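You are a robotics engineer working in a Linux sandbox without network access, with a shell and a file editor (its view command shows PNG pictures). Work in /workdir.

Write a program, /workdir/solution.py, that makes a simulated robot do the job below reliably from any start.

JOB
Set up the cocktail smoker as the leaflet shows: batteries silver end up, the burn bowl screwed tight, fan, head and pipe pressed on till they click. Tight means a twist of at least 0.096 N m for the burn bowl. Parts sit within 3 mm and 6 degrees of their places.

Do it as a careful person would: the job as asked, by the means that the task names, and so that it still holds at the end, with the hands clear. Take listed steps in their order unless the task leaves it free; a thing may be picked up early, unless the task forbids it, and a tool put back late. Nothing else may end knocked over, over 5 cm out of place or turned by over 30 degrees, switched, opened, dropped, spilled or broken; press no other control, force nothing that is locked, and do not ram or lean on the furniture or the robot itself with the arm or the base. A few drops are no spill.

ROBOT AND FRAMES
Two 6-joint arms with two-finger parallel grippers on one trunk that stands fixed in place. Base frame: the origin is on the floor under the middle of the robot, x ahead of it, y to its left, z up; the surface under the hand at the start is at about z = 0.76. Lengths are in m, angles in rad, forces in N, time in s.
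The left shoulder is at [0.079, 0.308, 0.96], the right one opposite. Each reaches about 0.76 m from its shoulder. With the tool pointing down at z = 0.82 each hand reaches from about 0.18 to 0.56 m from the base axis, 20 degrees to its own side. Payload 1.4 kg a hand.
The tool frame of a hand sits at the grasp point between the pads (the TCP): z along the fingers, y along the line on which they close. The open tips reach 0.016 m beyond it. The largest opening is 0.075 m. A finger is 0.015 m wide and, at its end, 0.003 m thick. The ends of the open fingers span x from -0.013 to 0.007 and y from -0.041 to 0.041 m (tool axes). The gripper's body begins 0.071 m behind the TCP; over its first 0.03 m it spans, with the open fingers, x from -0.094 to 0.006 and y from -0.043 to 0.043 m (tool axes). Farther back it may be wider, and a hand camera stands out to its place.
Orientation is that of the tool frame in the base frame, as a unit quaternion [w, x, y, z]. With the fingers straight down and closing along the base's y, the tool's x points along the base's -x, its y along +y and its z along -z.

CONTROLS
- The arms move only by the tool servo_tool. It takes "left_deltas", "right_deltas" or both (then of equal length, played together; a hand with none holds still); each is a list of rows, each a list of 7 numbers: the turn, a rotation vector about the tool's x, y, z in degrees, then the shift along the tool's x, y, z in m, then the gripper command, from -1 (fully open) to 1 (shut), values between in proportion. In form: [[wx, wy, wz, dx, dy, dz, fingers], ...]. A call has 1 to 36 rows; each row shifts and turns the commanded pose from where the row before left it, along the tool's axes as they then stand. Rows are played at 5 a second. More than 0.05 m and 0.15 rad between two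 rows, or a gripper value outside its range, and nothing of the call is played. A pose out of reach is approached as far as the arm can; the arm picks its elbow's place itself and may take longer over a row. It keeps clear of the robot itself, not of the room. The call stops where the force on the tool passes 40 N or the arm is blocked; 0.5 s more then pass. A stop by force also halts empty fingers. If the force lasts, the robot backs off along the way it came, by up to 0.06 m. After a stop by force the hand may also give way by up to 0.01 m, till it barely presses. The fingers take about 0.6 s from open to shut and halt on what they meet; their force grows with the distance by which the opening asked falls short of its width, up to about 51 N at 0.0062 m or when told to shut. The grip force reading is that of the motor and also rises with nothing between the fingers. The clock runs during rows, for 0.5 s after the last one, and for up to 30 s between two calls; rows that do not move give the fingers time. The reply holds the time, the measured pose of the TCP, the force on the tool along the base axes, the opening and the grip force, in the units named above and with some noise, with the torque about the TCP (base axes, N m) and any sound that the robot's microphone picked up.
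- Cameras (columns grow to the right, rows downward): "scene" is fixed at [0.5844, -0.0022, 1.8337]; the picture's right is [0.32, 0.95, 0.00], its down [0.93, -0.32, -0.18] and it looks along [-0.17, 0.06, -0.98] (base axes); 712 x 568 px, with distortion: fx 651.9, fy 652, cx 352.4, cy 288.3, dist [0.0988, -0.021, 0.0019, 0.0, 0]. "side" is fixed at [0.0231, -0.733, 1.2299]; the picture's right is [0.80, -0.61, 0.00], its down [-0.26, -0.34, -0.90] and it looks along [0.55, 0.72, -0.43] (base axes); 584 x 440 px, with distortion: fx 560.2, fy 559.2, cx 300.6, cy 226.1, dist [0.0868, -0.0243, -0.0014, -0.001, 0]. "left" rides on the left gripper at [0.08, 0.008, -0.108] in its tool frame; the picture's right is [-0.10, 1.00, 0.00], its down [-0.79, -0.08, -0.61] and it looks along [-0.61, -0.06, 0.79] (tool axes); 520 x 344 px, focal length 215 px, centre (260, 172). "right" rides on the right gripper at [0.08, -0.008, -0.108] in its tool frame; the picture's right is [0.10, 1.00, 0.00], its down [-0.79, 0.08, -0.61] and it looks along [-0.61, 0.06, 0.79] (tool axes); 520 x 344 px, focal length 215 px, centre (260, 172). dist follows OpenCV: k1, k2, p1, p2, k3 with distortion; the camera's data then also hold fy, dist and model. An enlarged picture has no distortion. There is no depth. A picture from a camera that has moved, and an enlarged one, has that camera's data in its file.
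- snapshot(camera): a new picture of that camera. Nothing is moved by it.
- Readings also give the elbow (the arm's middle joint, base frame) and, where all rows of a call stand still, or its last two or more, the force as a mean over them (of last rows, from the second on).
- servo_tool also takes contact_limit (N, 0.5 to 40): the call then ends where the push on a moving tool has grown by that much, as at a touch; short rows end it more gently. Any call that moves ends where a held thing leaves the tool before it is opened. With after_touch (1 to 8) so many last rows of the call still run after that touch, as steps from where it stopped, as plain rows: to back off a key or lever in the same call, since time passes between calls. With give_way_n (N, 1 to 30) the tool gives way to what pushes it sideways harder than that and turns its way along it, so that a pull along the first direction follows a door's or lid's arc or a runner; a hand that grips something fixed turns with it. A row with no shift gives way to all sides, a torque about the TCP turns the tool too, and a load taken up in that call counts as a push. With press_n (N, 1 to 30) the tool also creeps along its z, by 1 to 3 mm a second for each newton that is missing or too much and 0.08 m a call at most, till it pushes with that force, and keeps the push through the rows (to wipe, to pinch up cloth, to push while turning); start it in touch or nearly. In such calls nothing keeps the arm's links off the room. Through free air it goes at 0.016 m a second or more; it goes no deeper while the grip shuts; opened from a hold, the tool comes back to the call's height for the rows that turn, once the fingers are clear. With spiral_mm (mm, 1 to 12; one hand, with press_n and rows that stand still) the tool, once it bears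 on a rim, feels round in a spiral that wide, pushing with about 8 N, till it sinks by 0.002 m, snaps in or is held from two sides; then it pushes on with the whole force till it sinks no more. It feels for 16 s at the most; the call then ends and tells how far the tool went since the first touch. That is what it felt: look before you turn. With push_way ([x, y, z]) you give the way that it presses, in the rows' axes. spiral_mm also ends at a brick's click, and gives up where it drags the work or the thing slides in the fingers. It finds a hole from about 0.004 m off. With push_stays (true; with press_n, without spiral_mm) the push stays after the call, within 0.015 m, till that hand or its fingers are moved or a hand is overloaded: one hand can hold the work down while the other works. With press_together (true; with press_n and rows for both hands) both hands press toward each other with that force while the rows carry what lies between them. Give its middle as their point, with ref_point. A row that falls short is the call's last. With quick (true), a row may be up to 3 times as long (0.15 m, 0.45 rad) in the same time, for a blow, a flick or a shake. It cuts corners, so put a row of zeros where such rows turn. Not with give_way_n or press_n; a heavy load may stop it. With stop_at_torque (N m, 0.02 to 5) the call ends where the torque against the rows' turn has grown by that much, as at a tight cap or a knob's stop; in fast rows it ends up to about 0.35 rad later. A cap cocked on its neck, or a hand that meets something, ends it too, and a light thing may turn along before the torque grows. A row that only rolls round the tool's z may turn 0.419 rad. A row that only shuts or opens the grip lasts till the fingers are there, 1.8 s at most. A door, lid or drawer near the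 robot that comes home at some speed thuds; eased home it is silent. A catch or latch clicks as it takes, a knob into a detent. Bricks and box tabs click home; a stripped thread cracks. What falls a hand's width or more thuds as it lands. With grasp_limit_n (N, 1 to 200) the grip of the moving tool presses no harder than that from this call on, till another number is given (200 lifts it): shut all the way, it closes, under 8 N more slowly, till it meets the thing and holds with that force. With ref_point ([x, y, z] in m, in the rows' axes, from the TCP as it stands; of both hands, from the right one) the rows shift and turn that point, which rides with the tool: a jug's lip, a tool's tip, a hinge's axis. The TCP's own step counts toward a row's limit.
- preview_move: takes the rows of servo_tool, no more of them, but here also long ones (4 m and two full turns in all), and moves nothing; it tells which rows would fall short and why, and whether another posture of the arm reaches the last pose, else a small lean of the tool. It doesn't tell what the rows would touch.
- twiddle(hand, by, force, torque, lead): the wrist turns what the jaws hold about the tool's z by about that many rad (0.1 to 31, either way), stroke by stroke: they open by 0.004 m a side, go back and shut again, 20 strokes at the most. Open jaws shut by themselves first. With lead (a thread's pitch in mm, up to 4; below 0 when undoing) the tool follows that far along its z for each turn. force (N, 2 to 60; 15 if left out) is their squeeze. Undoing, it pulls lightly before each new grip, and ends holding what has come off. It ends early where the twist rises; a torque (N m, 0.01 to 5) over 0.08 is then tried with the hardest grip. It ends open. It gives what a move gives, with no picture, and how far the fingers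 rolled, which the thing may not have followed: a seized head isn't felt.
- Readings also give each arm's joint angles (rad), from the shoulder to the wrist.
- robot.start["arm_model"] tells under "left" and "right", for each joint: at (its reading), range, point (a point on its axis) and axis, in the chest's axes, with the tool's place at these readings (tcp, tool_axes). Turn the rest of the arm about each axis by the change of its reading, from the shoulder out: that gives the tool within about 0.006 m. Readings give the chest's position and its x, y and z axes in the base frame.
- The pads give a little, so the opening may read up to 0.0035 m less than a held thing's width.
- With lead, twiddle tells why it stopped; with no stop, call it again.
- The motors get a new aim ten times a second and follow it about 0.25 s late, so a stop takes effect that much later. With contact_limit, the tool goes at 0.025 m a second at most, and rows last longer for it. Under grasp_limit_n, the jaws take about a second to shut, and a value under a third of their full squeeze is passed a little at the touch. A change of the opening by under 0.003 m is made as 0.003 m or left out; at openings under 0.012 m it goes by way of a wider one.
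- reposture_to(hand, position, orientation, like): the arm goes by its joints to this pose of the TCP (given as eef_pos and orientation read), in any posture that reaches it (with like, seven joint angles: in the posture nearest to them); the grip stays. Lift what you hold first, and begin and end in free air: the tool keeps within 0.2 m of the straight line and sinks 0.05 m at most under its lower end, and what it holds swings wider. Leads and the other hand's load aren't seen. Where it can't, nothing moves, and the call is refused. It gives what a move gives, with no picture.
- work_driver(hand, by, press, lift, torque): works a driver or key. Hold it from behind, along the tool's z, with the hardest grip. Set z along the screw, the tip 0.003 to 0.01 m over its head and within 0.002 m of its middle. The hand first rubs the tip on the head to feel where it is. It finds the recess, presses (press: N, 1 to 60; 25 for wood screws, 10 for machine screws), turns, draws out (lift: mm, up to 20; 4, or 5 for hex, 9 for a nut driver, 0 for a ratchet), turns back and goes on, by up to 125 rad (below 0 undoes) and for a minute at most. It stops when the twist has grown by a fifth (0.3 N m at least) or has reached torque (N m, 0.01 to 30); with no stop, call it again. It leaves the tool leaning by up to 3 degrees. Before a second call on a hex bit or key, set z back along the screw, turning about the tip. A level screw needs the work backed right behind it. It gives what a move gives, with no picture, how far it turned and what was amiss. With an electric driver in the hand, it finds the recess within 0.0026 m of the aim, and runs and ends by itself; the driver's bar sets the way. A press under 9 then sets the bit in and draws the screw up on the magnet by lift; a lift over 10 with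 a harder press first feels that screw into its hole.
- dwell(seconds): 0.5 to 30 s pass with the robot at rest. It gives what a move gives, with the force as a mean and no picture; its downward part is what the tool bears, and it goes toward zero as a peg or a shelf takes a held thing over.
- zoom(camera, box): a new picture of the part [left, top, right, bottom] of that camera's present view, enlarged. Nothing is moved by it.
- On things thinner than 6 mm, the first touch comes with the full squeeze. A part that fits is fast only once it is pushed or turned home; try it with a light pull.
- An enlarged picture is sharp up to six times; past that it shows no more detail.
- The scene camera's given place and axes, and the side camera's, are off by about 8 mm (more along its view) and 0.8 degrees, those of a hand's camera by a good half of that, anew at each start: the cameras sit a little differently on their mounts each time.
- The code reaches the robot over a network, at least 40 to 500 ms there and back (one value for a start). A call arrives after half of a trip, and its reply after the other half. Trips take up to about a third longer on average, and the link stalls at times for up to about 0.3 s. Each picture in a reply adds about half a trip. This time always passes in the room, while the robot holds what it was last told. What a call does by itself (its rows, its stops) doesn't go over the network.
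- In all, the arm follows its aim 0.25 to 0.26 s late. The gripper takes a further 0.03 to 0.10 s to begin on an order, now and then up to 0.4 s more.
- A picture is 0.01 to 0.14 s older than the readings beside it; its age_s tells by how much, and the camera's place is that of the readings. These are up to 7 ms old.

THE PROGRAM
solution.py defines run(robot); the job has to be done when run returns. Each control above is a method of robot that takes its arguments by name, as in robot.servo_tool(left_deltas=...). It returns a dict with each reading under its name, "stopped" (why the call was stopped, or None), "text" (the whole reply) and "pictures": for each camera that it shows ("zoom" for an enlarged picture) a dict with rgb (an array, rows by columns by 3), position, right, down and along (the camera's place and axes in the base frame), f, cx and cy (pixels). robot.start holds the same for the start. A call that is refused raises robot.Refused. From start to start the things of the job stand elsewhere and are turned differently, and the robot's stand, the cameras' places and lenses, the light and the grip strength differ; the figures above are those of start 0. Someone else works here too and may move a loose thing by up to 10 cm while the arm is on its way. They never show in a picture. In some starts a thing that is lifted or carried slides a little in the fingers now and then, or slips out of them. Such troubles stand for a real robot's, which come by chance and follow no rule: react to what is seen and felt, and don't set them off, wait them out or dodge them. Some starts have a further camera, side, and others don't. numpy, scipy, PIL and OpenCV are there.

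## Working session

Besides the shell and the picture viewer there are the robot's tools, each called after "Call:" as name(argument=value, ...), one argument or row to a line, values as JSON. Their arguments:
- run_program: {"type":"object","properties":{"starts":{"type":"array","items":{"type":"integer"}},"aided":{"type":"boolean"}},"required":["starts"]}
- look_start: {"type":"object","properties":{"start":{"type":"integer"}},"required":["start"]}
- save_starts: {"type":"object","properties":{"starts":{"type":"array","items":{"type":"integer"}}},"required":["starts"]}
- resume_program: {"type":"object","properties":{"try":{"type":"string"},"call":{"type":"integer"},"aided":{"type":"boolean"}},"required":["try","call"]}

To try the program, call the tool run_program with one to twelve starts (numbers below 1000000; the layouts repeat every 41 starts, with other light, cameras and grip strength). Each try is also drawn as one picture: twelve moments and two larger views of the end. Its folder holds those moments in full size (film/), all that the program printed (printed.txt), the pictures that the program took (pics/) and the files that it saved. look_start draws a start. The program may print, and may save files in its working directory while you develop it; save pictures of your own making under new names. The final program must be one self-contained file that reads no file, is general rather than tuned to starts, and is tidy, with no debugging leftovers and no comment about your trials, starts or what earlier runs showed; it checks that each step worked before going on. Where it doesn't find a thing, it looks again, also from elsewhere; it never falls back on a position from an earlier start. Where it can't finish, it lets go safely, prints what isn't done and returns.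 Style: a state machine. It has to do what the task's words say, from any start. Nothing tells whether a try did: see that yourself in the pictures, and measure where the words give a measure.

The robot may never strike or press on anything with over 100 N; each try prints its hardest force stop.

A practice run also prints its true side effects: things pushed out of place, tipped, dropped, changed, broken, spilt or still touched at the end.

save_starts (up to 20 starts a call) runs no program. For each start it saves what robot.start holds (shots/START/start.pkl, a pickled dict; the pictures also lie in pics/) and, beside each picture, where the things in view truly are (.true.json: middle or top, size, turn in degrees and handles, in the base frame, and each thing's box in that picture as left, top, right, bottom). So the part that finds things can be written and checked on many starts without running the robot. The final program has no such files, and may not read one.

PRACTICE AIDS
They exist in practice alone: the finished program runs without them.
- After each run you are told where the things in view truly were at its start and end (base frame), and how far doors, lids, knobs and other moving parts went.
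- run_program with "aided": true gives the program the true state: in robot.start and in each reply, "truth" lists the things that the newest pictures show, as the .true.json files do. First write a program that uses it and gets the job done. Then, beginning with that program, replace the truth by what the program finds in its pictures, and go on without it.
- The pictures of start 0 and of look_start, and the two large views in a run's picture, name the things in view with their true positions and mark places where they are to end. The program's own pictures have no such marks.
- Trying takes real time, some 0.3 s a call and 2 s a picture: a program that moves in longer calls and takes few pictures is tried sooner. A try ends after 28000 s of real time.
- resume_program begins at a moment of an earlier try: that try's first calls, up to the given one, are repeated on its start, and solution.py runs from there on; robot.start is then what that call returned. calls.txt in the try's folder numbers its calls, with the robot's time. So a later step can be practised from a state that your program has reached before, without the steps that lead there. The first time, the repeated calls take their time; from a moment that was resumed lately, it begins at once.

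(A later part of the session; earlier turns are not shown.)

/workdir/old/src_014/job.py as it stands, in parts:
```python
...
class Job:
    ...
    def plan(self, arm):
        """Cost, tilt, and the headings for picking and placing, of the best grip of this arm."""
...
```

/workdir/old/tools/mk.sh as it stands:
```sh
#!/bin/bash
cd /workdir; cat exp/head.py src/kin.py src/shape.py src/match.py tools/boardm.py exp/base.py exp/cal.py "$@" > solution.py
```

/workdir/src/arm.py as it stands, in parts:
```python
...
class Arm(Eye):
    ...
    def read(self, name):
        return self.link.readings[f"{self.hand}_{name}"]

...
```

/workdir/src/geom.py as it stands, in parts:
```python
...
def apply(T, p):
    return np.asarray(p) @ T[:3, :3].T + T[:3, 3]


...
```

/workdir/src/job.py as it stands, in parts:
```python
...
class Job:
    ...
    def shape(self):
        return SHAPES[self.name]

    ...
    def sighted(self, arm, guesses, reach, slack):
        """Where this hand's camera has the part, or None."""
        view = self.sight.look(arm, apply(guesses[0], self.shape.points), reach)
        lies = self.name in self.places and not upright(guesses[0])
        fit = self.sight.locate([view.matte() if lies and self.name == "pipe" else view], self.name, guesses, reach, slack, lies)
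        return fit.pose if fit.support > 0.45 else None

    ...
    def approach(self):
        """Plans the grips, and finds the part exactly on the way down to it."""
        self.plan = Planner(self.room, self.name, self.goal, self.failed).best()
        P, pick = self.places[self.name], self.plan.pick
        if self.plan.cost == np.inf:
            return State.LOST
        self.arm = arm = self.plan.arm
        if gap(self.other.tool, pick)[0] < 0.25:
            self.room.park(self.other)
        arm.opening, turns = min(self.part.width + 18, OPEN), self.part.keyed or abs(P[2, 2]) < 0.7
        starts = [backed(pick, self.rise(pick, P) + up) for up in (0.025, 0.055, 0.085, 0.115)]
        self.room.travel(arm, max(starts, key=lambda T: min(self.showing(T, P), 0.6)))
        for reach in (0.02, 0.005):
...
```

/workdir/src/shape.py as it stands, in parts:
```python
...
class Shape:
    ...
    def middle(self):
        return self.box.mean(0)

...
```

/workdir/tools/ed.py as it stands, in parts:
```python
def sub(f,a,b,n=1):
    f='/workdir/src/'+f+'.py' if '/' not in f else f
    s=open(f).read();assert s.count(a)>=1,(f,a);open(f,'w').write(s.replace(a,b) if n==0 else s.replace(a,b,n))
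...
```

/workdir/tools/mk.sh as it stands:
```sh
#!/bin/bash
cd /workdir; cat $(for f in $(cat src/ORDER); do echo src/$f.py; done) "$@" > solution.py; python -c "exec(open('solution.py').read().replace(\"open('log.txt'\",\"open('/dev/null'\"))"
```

```bash
cd /workdir && cat src/head.py src/sight.py src/room.py
```

```text
"""Sets up the cocktail smoker in the order of its leaflet.

Things are found by fitting edge models to the pictures. The board serves as the target on which both
arms and their cameras are calibrated, and every part is lined up by two cameras before it goes in.
"""
import re
from collections import Counter, namedtuple
from contextlib import suppress
from copy import copy
from dataclasses import dataclass
from enum import Enum, auto
from functools import cached_property, lru_cache
from itertools import combinations, permutations, product, takewhile

import cv2
import numpy as np
from scipy import ndimage
from scipy.optimize import least_squares
from scipy.spatial import ConvexHull
from scipy.spatial.transform import Rotation

MM = 0.001
TABLE = 0.76
UP = np.array([0.0, 0.0, 1.0])
SIDE = {"left": 1.0, "right": -1.0}


# ---------------------------------------------------------------- seeing

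Search = namedtuple("Search", "span step grain least")
SEARCHES = {"board": Search(360, 6, 5, 0.5), "rack": Search(360, 8, 4, 0.55), "first battery": Search(1, 1, 1.2, 0.55),
            "second battery": Search(1, 1, 1.2, 0.55), "pellet": Search(1, 1, 1.2, 0.6), "stand": Search(360, 8, 4, 0.5),
            "pipe": Search(360, 5, 2, 0.55), "head": Search(360, 12, 3, 0.55), "fan": Search(36, 12, 1.5, 0.6),
            "bowl": Search(1, 1, 1.5, 0.55), "mould": Search(1, 1, 2, 0.6), "ice": Search(1, 1, 1.5, 0.55),
            "dome": Search(1, 1, 3, 0.45), "glass": Search(1, 1, 2, 0.42)}
LOOKOUTS = ((0.33, 0.3, 1.05, 0.4), (0.33, 0.14, 1.02, 0.2), (0.44, 0.36, 1.0, 0.5), (0.27, 0.32, 1.0, 0.1))
BOARD_VIEWS = ((10, 0, 0.16, 0.17), (25, 30, 0.12, 0.15), (20, -40, 0.12, 0.16), (30, 0, 0.08, 0.14),
               (0, 0, 0.22, 0.14), (5, 25, 0.2, 0.2), (35, -20, 0.1, 0.19))


def upright(T):
    return T[2, 2] > 0.7


class Sight:
    """Takes pictures, finds the things in them, and calibrates the arms."""

    def __init__(self, link, room):
        self.link, self.room = link, room
        self.scene, self.landmark = Eye(link, "scene"), SHAPES["board"]
        self.sightings, self.fingers, self.boards = [], {}, {}

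    def overview(self, eye, count):
        """A camera's whole view, put together from count by count enlarged parts."""
        boxes = [np.r_[np.maximum(eye.frame * at / count - 4, 0), np.minimum(eye.frame * (at + 1) / count + 4, eye.frame)]
                 for at in corners(range(count), range(count))]
        return View(mosaic([eye.picture(box) for box in boxes]), eye.camera)

    def look(self, eye, points=None, margin=0.0):
        """A view from a camera, enlarged on the points if there are any."""
        box = None
        if points is not None:
            c = apply(inv(eye.camera), points)
            depth = np.maximum(c[:, 2:], 0.03)
            pixels, pad = eye.centre + eye.f * c[:, :2] / depth, eye.f * margin / depth.min()
            low, high = np.clip([pixels.min(0) - pad, pixels.max(0) + pad], 0, eye.frame)
            half = eye.frame / 2 * np.clip(((high - low) / eye.frame).max(), 1 / 6, 1)
            middle = np.clip((low + high) / 2, half, eye.frame - half)
            box = np.r_[middle - half, middle + half]
        view = View(eye.picture(box), eye.camera)
        view.blockers = list(self.room.bodies().values())
        return view

    def prospect(self, arm, T, *hands):
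        """The view, without a picture, that a hand would have at the tool pose T, past these other hands."""
        view = View({"rgb": np.zeros((*arm.frame[::-1], 0)), "f": arm.f, "cx": arm.centre[0], "cy": arm.centre[1]},
                    T @ arm.mount)
        view.blockers = [*self.room.standing().values(), *hands]
        return view

    def overviews(self, first):
        """Views of the table, one after another: from the scene camera, then from the hands, first one first."""
        arms = sorted(self.room.arms.values(), key=lambda arm: arm is not first)
        for arm in arms:
            self.room.park(arm)
        yield self.overview(self.scene, 3)
        for lookout, arm in product(LOOKOUTS, arms):
            if not arm.load:
                arm.opening = OPEN
                self.room.hover(arm, *lookout)
                yield self.overview(arm, 3)

    def spot(self, view, shape, search, shunned):
        """Best fit of a shape that stands on the table or on a plate, clear of the other things and the shunned places."""
        reach = np.clip((view.eye[2] - TABLE) * (0.09 if search.span > 1 else 0.055), 0.03, 0.1)
        spots = corners(np.arange(0.26 + reach, 0.82, 2 * reach), np.arange(-0.55 + reach, 0.58, 2 * reach), [TABLE])
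        spots = spots[view.inside(view.project(spots), -0.1 * view.size.max())]
        poses = [pose(rz(a), p) for a in np.radians(np.arange(0, search.span, search.step)) for p in spots]
        view.blockers = others = list(self.room.bodies().values())

        def grounded(T):
            T = moved(T, (view.eye - T[:3, 3]) * (self.room.ground(T[:3, 3]) - TABLE) / (view.eye[2] - TABLE))
            free = (all(np.linalg.norm(T[:2, 3] - place[:2]) > max(0.7 * shape.box[1, 0], 0.02) for place in shunned)
                    and self.room.clearance(apply(T, shape.points), others) > -0.015
                    and self.room.clearance(apply(T, [shape.middle]), others) > 0)
            return T if free and view.share(shape, T) > 0.4 else None

        found = sweep(view, shape, poses, 1.45 * reach, search.grain * MM, best=8, grounded=grounded)
        fits = [refine([view], shape, T, spread((0.3, 0.3, 6), (6, 6, 2)), 0.006, rounds=4) for T in found]
        return best_fit([fit._replace(support=fit.support - 0.3 * (1 - view.share(shape, fit.pose)) ** 2) for fit in fits])

    def survey(self, view, layouts, shunned, margin):
        """Places the things of whichever layout fits a view from above best, if by more than the margin so far.

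        Gives the margin by which their best fit has passed.
        """
        name, places = next(iter(layouts[0])), self.room.places
        found = {member: places.pop(member) for member in layouts[0] if member in places}
        view = view.matte() if name == "pipe" else view
        for layout in layouts:
            search = SEARCHES[name]
            if abs(layout[name][2, 2]) < 0.7 and search.span < 360:
                search = search._replace(span=360, step=12)
            fit = self.spot(view, Shape.joined([(SHAPES[member], at) for member, at in layout.items()]), search, shunned)
            if fit.support - search.least > margin:
                T = pose(rz(yaw_of(fit.pose)), [*fit.pose[:2, 3], self.room.ground(fit.pose[:3, 3])])
                found, margin = {member: T @ at for member, at in layout.items()}, fit.support - search.least
        places.update(found)
        return margin

    def vantage(self, arm, target, tilt, swing, back, up):
        """Tool pose that lies back from and above the target, or None if the arm can't be there."""
        heading = bearing(arm.hand, target) + np.radians(swing) * np.array([0.6, 1])
        T = pose(tool_axes(heading[1], np.radians(tilt)), target + up * UP - back * rz(heading[0])[:, 0])
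        free = arm.slack(ik(arm.hand, T)) > 0.12 and self.room.gauge(arm, OPEN)(T) > 0.035
        return T if free else None

    def post(self, arm, worker, tools, staying):
        """The tool pose from which a hand best sees the board and the load of the working hand at its tool poses.

        Poses near the present one are worth so much more as staying says. None if there is no room anywhere.
        """
        shape, hand = SHAPES[worker.load], hand_shape(round(OPEN))
        target = apply(np.mean(tools, 0) @ worker.hold, shape.middle)
        across = unit(target - (tools[-1] @ worker.mount)[:3, 3])

        def worth(T):
            views = [self.prospect(arm, T, (hand, T), (hand_shape(round(worker.width)), tool)) for tool in tools]
            seen = sum(view.share(shape, tool @ worker.hold) for view, tool in zip(views, tools))
            ray = target - views[0].eye
            return (seen + views[-1].share(self.landmark, self.room.places["board"])
                    + np.linalg.norm(np.cross(across, unit(ray))) - 2 * np.linalg.norm(ray)
                    + staying * (gap(arm.tool, T)[0] < 0.001 + 0.05 * (staying < 0)))

        specs = product((25, 45), -SIDE[arm.hand] * np.array([-15, 0, 15, 30, 45]), (0.19, 0.24, 0.29), (0.07, 0.13))
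        posts = [T for T in (arm.tool, *(self.vantage(arm, target, *spec) for spec in specs)) if T is not None
                 and self.room.clearance(apply(T, hand_skin(round(OPEN))), [(hand, tool) for tool in tools]) > 0.025]
        return max(posts, key=worth, default=None)

    def fit_board(self, arm, reach):
        """Fit of the board, within reach of its known place, as this hand's camera sees it."""
        shape, B = self.landmark, self.room.places["board"]
        views = [self.look(arm)]
        rolls = np.radians(np.arange(-9, 10, 3)) if reach > 0.02 else [0.0]
        axis = unit(B[:3, 3] - views[0].eye)
        found = sweep(views[0], shape, [turned(B, rot(axis * a), B[:3, 3]) for a in rolls], reach, 2 * MM)
        B = best_fit([refine(views, shape, T, spread(4, 10), 0.008, rounds=4) for T in found] or
                     [Fit(B, None, 0, 0, 0)]).pose
        for xs, height in (((45, 120), 85), ((-115, -10), 25)):
            views.append(self.look(arm, apply(B, corners(xs, (-35, 35), (15, height)) * MM), 0.005))
        return refine(views, shape, B, spread(4, 10), 0.004)

    def locate(self, views, name, guesses, reach, slack, lies=False):
        """Fit of a thing that is within reach of one of the guessed poses, the first by preference.

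        It may lean off that pose by about slack degrees. If it lies on something, it is about as high as guessed.
        """
        shape, cov, fits = SHAPES[name], spread((slack, slack, 5), 4), []
        yaws = np.radians({"fan": (-9, 0, 9, 18), "head": (-8, -4, 0, 4, 8), "pipe": (-6, -3, 0, 3, 6)}.get(name, (0,)))
        for T in guesses:
            poses = [T @ pose(rz(a)) for a in yaws]
            if lies:
                poses += [turned(T, rz(a), apply(T, shape.middle)) for a in (-0.12, -0.06, 0.06, 0.12)]
            starts = [T] + [S for view in views for S in sweep(view, shape, poses, reach, 0.8 * MM, 2, copy if lies else None)]
            fits.append(best_fit([refine(views, shape, S, cov, 0.002, rounds=4) for S in starts]))
        return best_fit(fits) if best_fit(fits).support > fits[0].support + 0.04 else fits[0]

    def board_for(self, arm):
        """Where this hand's camera has the board, or None if it sees too little of it."""
        known = self.boards.get(arm)
        if known is None or max(gap(known[0], arm.camera)) > 0.0005:
            fits = (self.fit_board(arm, reach) for reach in (0.012, 0.11))
            sound = (fit.pose for fit in fits if fit.support > 0.5 and np.sqrt(np.diag(fit.cov)[3:]).max() < MM)
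            self.boards[arm] = arm.camera, next(sound, None)
        return self.boards[arm][1]

    def views_of(self, name, T, reach):
        """Close views of a thing near the pose T on the board, each camera put right by what it sees of the board."""
        views = []
        for arm in self.room.arms.values():
            if self.board_for(arm) is not None:
                change = self.room.places["board"] @ inv(self.board_for(arm))
                views.append(self.look(arm, apply(inv(change) @ T, SHAPES[name].points), reach))
                views[-1].camera = change @ arm.camera
        return views

    def fit_fingers(self, arm, views):
        """Finds the camera's mount from views of the fingers, taken at the present opening."""
        shape, prior = finger_shape(arm.width), inv(arm.given_mount)
        for view in views:
            view.camera, view.blockers = np.eye(4), []
        cov = np.linalg.inv(adjoint(prior)) @ spread(0.6, 4) @ np.linalg.inv(adjoint(prior)).T
        starts = [moved(prior, np.array(by) * MM) for by in product((-5, 0, 5), repeat=3)]
        fit = best_fit([refine(views, shape, T, cov, 0.003, prior, 4) for T in starts])
        if fit.support > 0.45:
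            self.fingers[arm.hand] = fit.pose, fit.cov + spread(0.1, 0.2)
        else:
            self.fingers[arm.hand] = prior, cov
        return fit

    def calibrate(self, arm):
        """Views the board from several sides to find the arm's joint offsets. Tells whether enough views fitted."""
        finger_views, count = [], 0
        arm.opening = 44.0
        for spec in BOARD_VIEWS:
            T = self.vantage(arm, apply(self.room.places["board"], [-0.03 * SIDE[arm.hand], 0, 0.03]), *spec)
            if count == 5 or T is None:
                continue
            self.room.travel(arm, T, 0.04)
            fit = self.fit_board(arm, 0.07 if count == 0 else 0.035 if count == 1 else 0.015)
            finger_views.append(self.look(arm, apply(arm.tool, corners((-25, 7), (-32, 32), (-25, 16)) * MM)))
            if fit.support > 0.6:
                count += 1
                self.sightings.append((arm, arm.joints - arm.offsets, inv(fit.pose) @ arm.camera))
                self.solve()
        self.fit_fingers(arm, finger_views)
        self.solve()
        return count >= 3

    def solve(self):
        """Joint offsets, camera mounts and board pose that explain all sightings of the board."""
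        arms = list(self.room.arms.values())
        board = self.room.places["board"]
        priors = [self.fingers.get(arm.hand, (inv(arm.given_mount), spread(0.6, 4))) for arm in arms]
        weights = [np.linalg.cholesky(np.linalg.inv(cov)).T for _, cov in priors]

        def unpack(x):
            mounts = [inv(tool @ twist(m)) for (tool, _), m in zip(priors, x[15:].reshape(2, 6))]
            return board @ pose(rz(x[0]), [x[1], x[2], 0]), x[3:15].reshape(2, 6), mounts

        def misses(x):
            B, offsets, mounts = unpack(x)
            out = [x[:3] / [0.015, 0.015, 0.015], x[3:15] / 0.08, weights[0] @ x[15:21], weights[1] @ x[21:]]
            for arm, q, camera in self.sightings:
                k = arms.index(arm)
                miss = untwist(inv(fk(arm.hand, q + offsets[k]) @ mounts[k]) @ B @ camera)
                out += [np.degrees(miss[:3]) / 0.2, miss[3:] / (0.7 * MM)]
            return np.concatenate(out)

        B, offsets, mounts = unpack(least_squares(misses, np.zeros(27), loss="soft_l1", f_scale=2, x_scale=0.01).x)
        for arm, offset, mount in zip(arms, offsets, mounts):
            arm.offsets, arm.mount = offset, mount
        change = B @ inv(board)
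        self.scene.mount = change @ self.scene.mount
        self.room.places.update({name: change @ T for name, T in self.room.places.items()})


# ---------------------------------------------------------------- keeping clear

FAR = 0.06
DETOURS = ((0, 0, 0), (0.04, 0, 0), (0.08, 0, 0), (0.08, 0.05, 0), (0.02, 0, 0.08), (0.12, 0.03, 0), (0.12, 0.09, 0),
           (0.08, 0.03, 0.1), (0.17, 0.07, 0), (0.22, 0.12, 0))    # up, toward the shoulder, to the arm's own side


def skin(block, step):
    """Points over the faces of a block that is given by its eight corners."""
    block = block.reshape(2, 2, 2, 3)
    sizes = [np.linalg.norm(np.diff(block, axis=k), axis=-1).max() for k in range(3)]
    grid = np.array(list(product(*[np.linspace(0, 1, int(size / step) + 2) for size in sizes])))
    grid = grid[((grid == 0) | (grid == 1)).any(1)]
    return np.einsum("ni,nj,nk,ijkd->nd", *np.stack([1 - grid, grid], -1).transpose(1, 0, 2), block)


@lru_cache(None)
def hand_skin(width):
    return np.vstack([skin(block, np.clip(4 - block[:, 2].max() / 6, 4, 14)) for block in hand_blocks(width)]) * MM


def headroom(points, tools):
    """How far the points of a hand are from coming too near the table, at a tool pose or at each of several."""
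    return (tools[..., 2, :3] @ points.T + tools[..., 2, 3:] - TABLE + np.clip(points[:, 2], -0.01, 0.012)).min(-1)


class Room:
    """Where the things stand, and ways for the hands among them."""

    def __init__(self, arms):
        self.arms, self.places = arms, {}

    def standing(self):
        return {name: (SHAPES[name], T) for name, T in {"fixtures": UPRIGHT, **self.places}.items()}

    def bodies(self, but=None):
        """Shapes and poses of the standing things, and of the hands and their loads save for the arm but."""
        found = self.standing()
        for arm in self.arms.values():
            if arm is not but:
                found[arm.hand] = hand_shape(round(max(arm.width, 0))), arm.tool
                if arm.load:
                    found[arm.load] = SHAPES[arm.load], arm.tool @ arm.hold
        return found

    def ground(self, point):
        """Height of what lies under a point: one of the wooden plates, or the table."""
        for name, top in (("board", DECK), ("rack", RACK_TOP), ("stand", RACK_TOP)):
            if name in self.places and (np.abs(apply(inv(self.places[name]), point)[:2]) < SHAPES[name].box[1, :2]).all():
                return TABLE + top * MM
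        return TABLE

    @staticmethod
    def clearance(points, bodies):
        least = FAR
        for shape, T in bodies:
            least = shape.distance(apply(inv(T), points), least)
        return least

    def gauge(self, arm, width, ignore=()):
        """A function that tells how near this hand, at a tool pose, comes to anything; its tips may touch the table."""
        bodies, points = [body for name, body in self.bodies(arm).items() if name not in ignore], hand_skin(round(width))
        return lambda T: min(self.clearance(apply(T, points), bodies), headroom(points, T))

    def route(self, arm, goal, margin):
        """Joint angles from here to goal: the shortest way that keeps the margin, else the clearest."""
        points = hand_skin(round(max(arm.width, 0) if arm.load else arm.opening))
        if arm.load:
            points = np.vstack([points, apply(arm.hold, SHAPES[arm.load].points)])
        bodies = list(self.bodies(arm).values())

        def room_at(T):
            return min(self.clearance(apply(T, points), bodies), apply(T, points)[:, 2].min() - TABLE)

        def waypoint(q, lift, back, aside):
            T = fk(arm.hand, q)
            inward = unit((shoulder(arm.hand) - T[:3, 3]) * [1, 1, 0]) * min(back, max(T[0, 3] - 0.3, 0))
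            T = moved(T, inward + [0, aside * SIDE[arm.hand], max(min(end[2, 3] for end in ends) + lift - T[2, 3], 0)])
            return np.clip(ik(arm.hand, T), np.minimum(Q_MIN + arm.offsets + [0.1, 0.1, 0.5, 0.1, 0.1, 0.1], q),
                           np.maximum(Q_MAX + arm.offsets - 0.08, q))

        ends = [fk(arm.hand, q) for q in (arm.joints, goal)]
        tight = [(T, room_at(T) - 0.002) for T in ends]
        routes = []
        for detour in DETOURS:
            stops = [arm.joints, waypoint(arm.joints, *detour), waypoint(goal, *detour), goal]
            path = np.vstack([np.linspace(a, b, int(np.abs(b - a).max() / 0.04) + 2) for a, b in zip(stops, stops[1:])])
            spare = min(room_at(T) - min(margin, *(room + 0.2 * gap(T, end)[0] for end, room in tight))
                        for T in (fk(arm.hand, q) for q in path))
            if spare >= 0:
                return path
            routes.append((spare - 0.03 * sum(detour), path))
        return max(routes, key=lambda route: route[0])[1]

    def travel(self, arm, T, margin=0.03):
        if not arm.follow(self.route(arm, ik(arm.hand, T), margin), 0.8 if arm.load else 1.2):
            raise Blocked
        arm.anchor()

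    def hover(self, arm, x, y, z, tilt):
        """Takes the hand to a place in the air on its own side, facing away from its shoulder."""
        spot = np.array([x, y * SIDE[arm.hand], z])
        T = pose(tool_axes(bearing(arm.hand, spot), tilt), spot)
        if gap(arm.tool, T)[0] > 0.02:
            self.travel(arm, T, 0.04)

    def park(self, arm):
        self.hover(arm, 0.2, 0.44, 1.08, 0.55)
```

```bash
cd /workdir && cat src/arm.py src/plan.py
```

```text
# ---------------------------------------------------------------- one arm

STIFFNESS = np.array([80.0, 80.0, 80.0, 14.0, 10.0, 10.0])
FRICTION = np.array([5.0, 14.0, 6.5, 4.0, 5.5, 4.5]) * 1e-3
OPEN = 75.0
PAD, TIP = np.array([[-2, 0, 8], [5.5, 0, 16]]) * MM
EASING = (1, 1, 0.6, 0.4, 0.28, 0.18, 0.11, 0.06, 0.03, 0, 0)


class Slipped(Exception):
    """A held part has left the fingers."""


class Blocked(Exception):
    """An arm has met something on its way."""


class Link:
    """The robot, its latest readings and what it has heard."""

    def __init__(self, robot):
        self.robot, self.readings, self.heard = robot, robot.start, ""


class Eye:
    """One of the robot's cameras."""

    def __init__(self, link, name):
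        self.link, self.name = link, name
        picture = link.robot.start["pictures"][name]
        self.mount, self.frame = camera_pose(picture), np.array(picture["rgb"].shape[1::-1])
        self.f, self.centre = picture["f"], np.array([picture["cx"], picture["cy"]])

    @property
    def camera(self):
        return self.mount

    def picture(self, box=None):
        if box is None:
            return self.link.robot.snapshot(camera=self.name)["pictures"][self.name]
        return self.link.robot.zoom(camera=self.name, box=[float(v) for v in box])["pictures"]["zoom"]


class Arm(Eye):
    """One arm. Joint angles and poses are the true ones: the readings corrected by the calibration.

    A joint comes to rest short of its aim by its friction, and off it by its sag; aims allow for both.
    """

    def __init__(self, link, hand):
        super().__init__(link, hand)
        self.hand = hand
        self.command, self.aimed, self.opening = self.read_pose(), ik(hand, self.read_pose()), OPEN
        self.offsets, self.sag, self.bare, self.way = np.zeros((4, 6))
        self.mount = self.given_mount = inv(self.read_pose()) @ self.mount
        self.load, self.hold, self.adrift = None, np.eye(4), False

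    def read(self, name):
        return self.link.readings[f"{self.hand}_{name}"]

    def read_pose(self):
        w, x, y, z = self.read("orientation")
        return pose(Rotation.from_quat([x, y, z, w]).as_matrix(), self.read("eef_pos"))

    @property
    def joints(self):
        return ik(self.hand, self.read_pose()) + self.offsets

    @property
    def tool(self):
        return fk(self.hand, self.joints)

    @property
    def camera(self):
        return self.tool @ self.mount

    @property
    def width(self):
        return self.read("grip_width") / MM

    def slack(self, q):
        """How far the joints are from their nearest limit, in rad; 0.08 m of reach to spare count as one."""
        read = q - self.offsets
        spare = (UPPER + FORE) * (1 - np.cos(np.maximum(np.minimum(q, read)[..., 2] - FORE_BEND, 0) / 2))
        return np.minimum(np.minimum(read - Q_MIN, Q_MAX - read).min(-1), spare / 0.08)

    def aim(self, q):
        """The aim at which the joints rest at q."""
        return q - self.offsets + self.sag + self.way * FRICTION

    def give(self, q, push, point=PAD):
        """How far the aim has to lie beyond the joints q for a point of the tool to exert the force push."""
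        lever = fk(self.hand, q)[:3, :3] @ point
        return jacobian(self.hand, q).T @ np.r_[push, np.cross(lever, push)] / STIFFNESS

    def play(self, aims, **options):
        """Sends joint aims as rows, rounded as the robot takes them. Tells whether all of them were played."""
        commands, rows = [self.command], []
        for aim in aims:
            start, end = commands[-1], fk(self.hand, np.clip(aim, Q_MIN + 0.02, Q_MAX - 0.01))
            far, turn = gap(start, end)
            count = int(max(far / 0.045, turn / 0.14)) + 1
            for k in range(count):
                step = untwist(inv(commands[-1]) @ between(start, end, (k + 1) / count))
                turn, slide = np.round(np.degrees(step[:3]), 2), np.round(step[3:], 4)
                rows.append([*turn.tolist(), *slide.tolist(), float(1 - 2 * self.opening / OPEN)])
                commands.append(commands[-1] @ pose(rot(np.radians(turn)), slide))
        for first in range(0, len(rows), 36):
            reply = self.link.robot.servo_tool(**{self.hand + "_deltas": rows[first:first + 36]}, **options)
            self.link.readings = reply
            self.link.heard += " ".join(line for line in reply["text"].splitlines() if line.startswith("heard"))
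            short = re.search(r"out of reach.*?row (\d+)", reply["text"])
            if reply["stopped"] or short:
                self.command, self.way, self.adrift = self.read_pose(), np.zeros(6), not reply["stopped"]
                if self.adrift and gap(*commands[first + int(short[1]) - 1:][:2])[0] < 0.008:
                    self.command = commands[first + int(short[1]) - 1]
                self.aimed = ik(self.hand, self.command)
                if self.load and "left the tool" in (reply["stopped"] or ""):
                    raise Slipped
                return False
        self.command, self.aimed = commands[-1], aims[-1]
        return True

    def anchor(self):
        """A row that fell short leaves the commanded pose unsure; after a free move it follows from the readings."""
        if self.adrift:
            self.aimed, self.adrift = self.aim(self.joints), False
            self.command = fk(self.hand, self.aimed)

    def follow(self, path, pace=1.0, force=0.0, **options):
        """Goes through the joint angles in path, easing in and out; pace 1 is 0.15 m or 0.5 rad a second."""
        path = np.array(path)
        tools = [fk(self.hand, q) for q in path]
        steps = [max(gap(a, b)[0] / 0.03, gap(a, b)[1] / 0.1, 1e-6) / pace for a, b in zip(tools, tools[1:])]
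        length = np.r_[0, np.cumsum(steps)]
        count = int(length[-1]) + 3
        done = np.cumsum(np.minimum(np.minimum(np.arange(count) + 1, count - np.arange(count)), 2.5))
        points = np.array([np.interp(np.r_[0, done] / done[-1] * length[-1], length, joint) for joint in path.T]).T
        aims, turning = [], points[0].copy()
        for q in points[1:]:
            goes = np.abs(q - turning) > 0.001
            self.way = np.where(goes, np.sign(q - turning), self.way)
            turning = np.where(goes, q, turning)
            aims.append(self.aim(q) + self.give(q, -force * UP))
        return self.play(aims + aims[-1:], **options)

    def line(self, start, end):
        far, turn = gap(start, end)
        return [ik(self.hand, between(start, end, part)) for part in np.linspace(0, 1, int(max(far / 0.01, turn / 0.05)) + 2)]

    def glide(self, T, pace=1.0, **options):
        """Takes the tool to T in a straight line."""
        return self.follow(self.line(self.tool, T), pace, **options)

    def settle(self, T, point, within):
        """Brings a point of the tool to where T puts it, with every joint's friction taken up for going on down."""
        goal, sag = ik(self.hand, T), self.sag
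        trend = ik(self.hand, moved(T, -0.01 * UP)) - goal
        self.way = np.where(np.abs(trend) > 0.002, np.sign(trend), np.where(self.way == 0, 1, self.way))
        back = self.way * (2 * FRICTION + 0.006)
        for turn in range(5):
            self.play([self.aim(goal) - back * part for part in EASING])
            miss = np.linalg.norm((apply(T, point) - apply(self.tool, point)) * [1, 1, 0.4])
            self.sag = self.sag + np.clip(goal - self.joints, -0.012, 0.012) * np.clip(miss / 0.004, 0.3, 0.9)
            if miss < within or turn > 1 and miss > 0.003:
                break
        if miss > 0.003:
            self.sag = sag
        return miss <= 0.003

    def lower(self, by, speed, force=0.0):
        """Goes straight down from where it is, at speed in m a second, and ends bearing down with force."""
        start, aim = self.tool, self.aimed - self.aim(self.joints)
        depths = np.linspace(0, by, int(by / speed / 0.2) + 2)[1:]
        steps = [(ik(self.hand, moved(start, -depth * UP)), 0.0) for depth in depths]
        steps += [(steps[-1][0], force * part) for part in (0.5, 1, 1, 1)]
        return self.play([aim + self.aim(q) + self.give(q, -load * UP) for q, load in steps])

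    def weigh(self, T):
        """Allows for the weight of a load that has just been lifted to T."""
        if T[2, 3] - self.tool[2, 3] > 0.003:
            self.sag = self.sag + 0.8 * np.clip(ik(self.hand, T) - self.joints, -0.04, 0.04) * [0, 1, 1, 1, 1, 0]

    def unload(self):
        """Takes the load to be borne elsewhere, and aims at where the arm is, so that it won't spring when it lets go."""
        self.load, self.sag, self.way = None, self.bare, np.zeros(6)
        self.aimed = self.aim(self.joints)

    def grip(self, opening, force=200.0):
        """Sets the fingers' opening in millimetres, with no more squeeze than force."""
        self.opening = float(np.clip(opening, 0, OPEN))
        return self.play([self.aimed] * 3, grasp_limit_n=float(force))


# ---------------------------------------------------------------- grips

@dataclass(frozen=True)
class Part:
    """How a part is held and where it goes; lengths in millimetres, forces in newtons."""
    base: str           # what it goes on
    seat: tuple         # where its foot is let go, in the axes of the base
    sink: float         # how far it goes down once it has met the base
    width: float        # between the pads
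    tips: float         # height of the fingertips over its foot
    push: float = 0     # the most that it is pressed with while it is held
    slant: float = 0    # how much of that push goes along its x as well, so that it doesn't tip
    crown: tuple = ()   # where the fingertips can press on it
    clicks: bool = False
    keyed: bool = False
    axis: float = 0     # where it is gripped along its x
    spare: float = 0    # how far from its foot it is picked up if it has tumbled
    squeeze: float = 35
    over: float = 22    # how high over the entry it is carried in
    fall: float = 0     # how far it sinks once it is let go
    play: float = 2.5   # how far aside it may end


PARTS = {
    "first battery": Part("board", (CELL_X, CELL_Y, 43.7), 32.7, 14.2, 36, 28, crown=(0, 0, 50), spare=14),
    "second battery": Part("board", (CELL_X, -CELL_Y, 43.7), 32.7, 14.2, 36, 28, crown=(0, 0, 50), spare=14),
    "fan": Part("board", (MOTOR_X, 0, 82), 9.5, 32, 2, 28, crown=(0, 0, 13.8), clicks=True, spare=6, squeeze=45),
    "head": Part("board", (UNIT_X, 0, UNIT_TOP), 6, 18, 31.5, 24, crown=(-2, 0, LID), clicks=True, keyed=True,
                 axis=SOCKET_X, squeeze=60),
    "bowl": Part("head", (STUD_X, 0, LID), 8.8, 26.9, 12, spare=17),
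    "pellet": Part("bowl", (0, 0, 12), 14, 15.1, 18, 4, crown=(0, 0, 29.7), spare=9, squeeze=20),
    "glass": Part("board", (RING_X, 0, DECK), 6.5, 57, 42, spare=42, squeeze=20),
    "ice": Part("glass", (0, 0, 48.5), 0, 40, 11, squeeze=15, over=28, fall=38, play=8),
    "dome": Part("board", (RING_X, 0, DECK), 6.5, 24, 113.5, squeeze=45, over=75),
    "pipe": Part("head", (SOCKET_X - LEG_X, 0, LID), 15.5, 9.9, 0, 32, 0.37, (41, 0, BAR_Z + 5), clicks=True, keyed=True,
                 squeeze=60),
}
Plan = namedtuple("Plan", "cost arm pick put taker meeting grip", defaults=(np.inf, *[None] * 6))
HEADINGS = np.radians(np.arange(0, 360, 10))


def side_grip(point, heading, tilt):
    """Tool pose with a pad on each side of the upright through a point, the fingertips reaching down to it."""
    R = tool_axes(heading, tilt)
    return pose(R, point + (8 * np.cos(tilt) + 8.5 * np.sin(tilt)) * MM * UP - R @ PAD)


def bar_grip(along, lean, heading, tilt):
    """Tool pose, in the pipe's axes, across its bar: tilted along it and leaning about it.

    The pads have to keep off the bends, or their squeeze rolls the pipe into line with the fingers.
    """
    return pose(rx(lean) @ tool_axes(heading, tilt), np.array([along, 0, BAR_Z]) * MM) @ shift(8, 0, -5)


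def fitting_grips(name):
    """Rows of grips, in the part's axes, that can put it in place, and what each row costs.

    The grips of one row differ only by a turn of a round part about its axis.
    """
    part = PARTS[name]
    if name == "pipe":
        specs = corners((-27, 0, 27), np.radians(np.arange(-100, 101, 10)), (0, np.pi), np.radians(np.arange(-30, 46, 15)))
        costs = 4 * np.abs(specs[:, 1]) + 6 * np.abs(specs[:, 3]) + (27 - specs[:, 0]) / 6
        return np.array([[bar_grip(*spec)] for spec in specs]), costs
    tilts, point = np.radians(np.arange(0, 66, 5)), np.array([part.axis, 0, part.tips]) * MM
    grips = np.array([[side_grip(point, heading, tilt) for heading in HEADINGS] for tilt in tilts])
    return (grips.reshape(-1, 1, 4, 4), np.repeat(5 * tilts, len(HEADINGS))) if part.keyed else (grips, 5 * tilts)


def rescue_grips(name, P):
    """Grips, in the part's axes, that take it up from the tumbled pose P, and what each costs."""
    spots, specs = [((0, 0, PARTS[name].spare), P[:3, 2])], []
    if name == "pipe":
        spots = [((x, 0, BAR_Z), P[:3, 0]) for x in (-27, 0, 27)] + [((x, 0, 46), P[:3, 2]) for x in (LEG_X, -LEG_X)]
    for spot, axis in spots:
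        point = apply(P, np.array(spot) * MM)
        point[2] = max(point[2] - 0.009, apply(P, SHAPES[name].points)[:, 2].min() + MM)
        headings = HEADINGS if abs(axis[2]) > 0.7 else np.arctan2(axis[1], axis[0]) + np.array([0, np.pi])
        specs += product([point], headings, np.radians(np.arange(-20, 51, 5)))
    return inv(P) @ np.array([side_grip(*spec) for spec in specs]), np.array([3 * abs(spec[2]) for spec in specs])


def backed(T, by):
    """The tool pose drawn back upward, the pads staying in their planes."""
    return moved(T, by * unit(UP - T[2, 1] * T[:3, 1]))


def strain(arm, tools, lift=0.0, gauge=None):
    """How ill each of the tool poses suits the arm, given that it has to come down to them from lift above."""
    q = ik(arm.hand, tools)
    slack, above = arm.slack(q), arm.slack(ik(arm.hand, moved(tools, lift * UP)))
    cost = 12 * np.maximum(0.5 - slack, 0) + 12 * np.maximum(0.3 - above, 0)
    cost += 0.3 * q[..., 5] ** 2 + 2 * (q[..., 4] - np.pi / 2) ** 2
    cost[np.minimum(slack, above) < 0.08] = np.inf
    if gauge:
        room = np.array([min(gauge(backed(T, by)) for by in (0, 0.015)) for T in tools[cost < np.inf]])
        cramped = np.maximum(0.008 - room, 0) / 0.003 + (room < 0.001) * (15 - room / MM)
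        cost[cost < np.inf] += np.where(room > -0.01, cramped, np.inf)
    return cost


class Planner:
    """Chooses the arms and the grips that take a part from where it is to its goal."""

    def __init__(self, room, name, goal, failed):
        self.room, self.name, self.part, self.failed = room, name, PARTS[name], failed
        self.place, (self.grips, self.costs) = room.bodies()[name][1], fitting_grips(name)
        self.puts = {}
        for arm in room.arms.values():
            gauge = room.gauge(arm, self.part.width + 5, [*SIDE, name, *["glass"] * (name == "ice")])
            costs = strain(arm, goal @ self.grips, (self.part.sink + self.part.over) * MM, gauge)
            if name == "pipe":
                rolled = [turned(goal, rot(goal[:3, 0] * a), apply(goal, BAR_Z * MM * UP)) for a in (-0.12, 0.12)]
                costs = (costs + np.minimum(np.max([strain(arm, P @ self.grips, 0.02) for P in rolled], 0), 20)) / 2
                costs[self.grips[..., 0, 3] < 0.014] = np.inf
            self.puts[arm] = self.costs + costs.min(1), goal @ self.grips[range(len(costs)), costs.argmin(1)]

    def picking(self, arm, grips):
        """What it costs to pick the part up by each grip; those like one that has failed cost more."""
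        tools = self.place @ grips
        costs = strain(arm, tools, 0.05, self.room.gauge(arm, min(self.part.width + 14, OPEN), SIDE))
        for T in self.failed:
            costs += 3 * (np.abs((tools - T) * [1, 1, 1, 10]).max((-2, -1)) < 0.3)
        return costs

    def direct(self, arm):
        picks, (puts, tools) = self.picking(arm, self.grips), self.puts[arm]
        row = (picks.min(1) + puts).argmin()
        return Plan(picks[row].min() + puts[row], arm, self.place @ self.grips[row, picks[row].argmin()], tools[row])

    def lifts(self, arm):
        """The grips by which this arm might pick the part up without having to put it in place, and their costs."""
        grips, costs = (self.grips[:, 0], self.costs / 8) if upright(self.place) else rescue_grips(self.name, self.place)
        return grips, costs + self.picking(arm, grips)

    def shifted(self, arm):
        """The part is only picked up, to be put down where it can be gripped better."""
        grips, costs = self.lifts(arm)
        return Plan(costs.min() + 40, arm, self.place @ grips[costs.argmin()])

    def apart(self, *grips):
        """How far two hands are from each other while they hold the part by these grips."""
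        width = round(self.part.width + 14)
        return min(self.room.clearance(apply(one, hand_skin(width)), [(hand_shape(width), other)])
                   for one, other in permutations(grips))

    def relayed(self, giver, taker, puts, tools):
        """One hand picks the part up and passes it to the other, which turns it farther than one wrist can."""
        firsts, picks = ([inv(giver.hold)], np.zeros(1)) if giver.load else self.lifts(giver)
        chosen = [k for k in picks.argsort()[:60] if picks[k] < picks.min() + 15]
        rows = [(row, G) for row in puts.argsort() if puts[row] < puts.min() + 20 for G in self.grips[row, ::3]][:60]
        if not chosen or not rows:
            return Plan()
        turns = np.radians(corners(range(0, 360, 15), range(0, 121, 30), range(0, 360, 30)))
        middle = pose(p=-SHAPES[self.name].middle)
        meetings = np.array([pose(rz(a) @ ry(b) @ rz(c), [0.33, 0, 0.96]) @ middle for a, b, c in turns])
        gives = np.array([picks[k] + strain(giver, meetings @ firsts[k]) + turns[:, 1] for k in chosen])
        takes = np.array([puts[row] + strain(taker, meetings @ G, 0.02) for row, G in rows])
        totals = np.array([(give + takes).min(1) for give in gives])
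        best = Plan()
        for a, b in zip(*np.unravel_index(totals.argsort(None), totals.shape)):
            if totals[a, b] >= best.cost:
                break
            first, (row, second) = firsts[chosen[a]], rows[b]
            room = self.apart(first, second)
            cost = totals[a, b] + max(0.02 - room, 0) / 0.003
            if room > 0.004 and cost < best.cost:
                best = Plan(cost, giver, self.place @ first, tools[row], taker, meetings[(gives[a] + takes[b]).argmin()], second)
        return best

    def swapped(self, giver, taker):
        """The free hand takes the part from the other: to put it in place, or else to hand it back in a better grip."""
        held, wanted = inv(giver.hold), self.grips[self.puts[giver][0].argmin(), 0]
        free = [self.apart(G, held) > 0.01 and self.apart(G, wanted) > 0.01 for G in self.grips[:, 0]]
        choices = self.puts[taker], (np.where(free, 15 + self.costs / 8, np.inf), [None] * len(free))
        return min((self.relayed(giver, taker, *choice) for choice in choices), key=lambda plan: plan.cost)

    def best(self):
        arms = self.room.arms.values()
        plans = [self.direct(arm) for arm in arms] if upright(self.place) or self.name == "glass" else []
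        if not upright(self.place) or self.name == "pipe":
            plans += [self.relayed(giver, taker, *self.puts[taker]) for giver, taker in permutations(arms)]
            plans += [self.shifted(arm) for arm in arms]
        return min(plans, key=lambda plan: plan.cost)
```

```bash
cd /workdir && python - <<'E'
exec(open('tools/ed.py').read())
print(open('tools/ed.py').read())
E
grep -n "seen is None" -B3 -A4 src/job.py; cat tools/sum.py; nproc; free -g
```

```text
def sub(f,a,b,n=1):
    f='/workdir/src/'+f+'.py' if '/' not in f else f
    s=open(f).read();assert s.count(a)>=1,(f,a);open(f,'w').write(s.replace(a,b) if n==0 else s.replace(a,b,n))
def cut(f,a,b,new):
    f='/workdir/src/'+f+'.py' if '/' not in f else f
    s=open(f).read();i=s.index(a);j=s.index(b,i+1) if b else len(s);open(f,'w').write(s[:i]+new+s[j:])

296-            swapped = P @ pose(rz(np.pi)) if self.part.keyed else turned(P, rz(np.pi), middle)
297-            guesses = [P, swapped] if turns and reach > 0.01 else [P]
298-            seen = self.sighted(arm, guesses, reach, 0.7 if self.name in self.untouched else 4)
299:            if seen is None or abs(apply(seen, self.shape.middle)[2] - middle[2]) > 0.013:
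300-                self.failed.append(pick)
301-                return State.LOST
302-            if gap(seen, swapped)[1] < 1:
303-                self.relocate(swapped @ inv(P))
# one line per part: states and key numbers.  python tools/sum.py RUN...
import sys,re,glob
for r in sys.argv[1:]:
    d=glob.glob(f'/workdir/runs/{r}*')[0];print('#',d.split('/')[-1]);part=None;out=[];st='';n=0;last=''
    def flush():
        if out: print(' ',part,' '.join(out))
        out.clear()
    for l in open(d+'/log.txt'):
        m=re.match(r"== (\w+) \[(.*)\] t ([\d.]+) real (\d+) call (\d+)",l)
        if m:
            if st=='align' and last: out.append('x%d %s'%(n,last))
            st=m[1];n=0;last=''
            if m[2]!=part: flush();part=m[2];out.append('t%.0f'%float(m[3]))
            if st=='screw' and out[-1].strip('s')=='': out[-1]+='s'
            else: out.append({'screw':'s','grasp':'g','carry':'c','insert':'i','release':'r','press':'p','approach':'a@'+m[5],'tighten':'T'}.get(st,st if st in('align','check','thread','calibrate','hand_over') else st.upper()+'@'+m[5]))
        elif l.startswith('  locate'):
            m=re.search(r' ([\d.]+) (\d+) moved \[(.*?) deg \| (.*?) mm\](?: goal \[(.*?) deg \| (.*?) mm\])? (\d)',l);n+=1
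            last='%s/%s(%s)'%(m[1],m[7],m[6] or m[4])
            big=max(abs(float(v)) for v in m[3].split()[:2])>3 or max(abs(float(v)) for v in m[4].split())>4
            if st=='align' and big: out.append('MOVED[%s|%s]'%(m[3],m[4]))
            if st in('approach','hand_over'): out.append(m[1])
            elif st!='align': out.append(last)
        elif l.startswith('  plan'): out.append(re.sub(r"[',]|array|None|\s+$",'',l[7:]))
        elif '!!' in l and 'torque grew' not in l: out.append('!'+l.split(None,2)[2].replace('None','').strip()[:60])
        elif l.startswith('  board'): out.append('B:'+'/'.join(l.split()[1:4]))
        elif 'DROP' in l: out.append('DROP')
        elif 'settle False' in l: out.append('unsettled')
        elif 'Traceback' in l: out.append('CRASH')
    flush()
2
               total        used        free      shared  buff/cache   available
Mem:               3           0           3           0           0           3
Swap:              0           0           0
```

```bash
cd /workdir && python - <<'E'
exec(open('tools/ed.py').read())
sub('job','''            seen = self.sighted(arm, guesses, reach, 0.7 if self.name in self.untouched else 4)
            if seen is None or abs(apply(seen, self.shape.middle)[2] - middle[2]) > 0.013:
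''','''            seen = self.sighted(arm, guesses, reach, 0.7 if untouched else 4)
            if seen is None or untouched and abs(apply(seen, self.shape.middle)[2] - middle[2]) > 0.013:
''')
sub('job','''        P, pick = self.places[self.name], self.plan.pick
        if self.plan.cost''','''        P, pick, untouched = self.places[self.name], self.plan.pick, self.name in self.untouched
        if self.plan.cost''')
E
tools/mk.sh exp/dev.py
```

```text
(no output)
```

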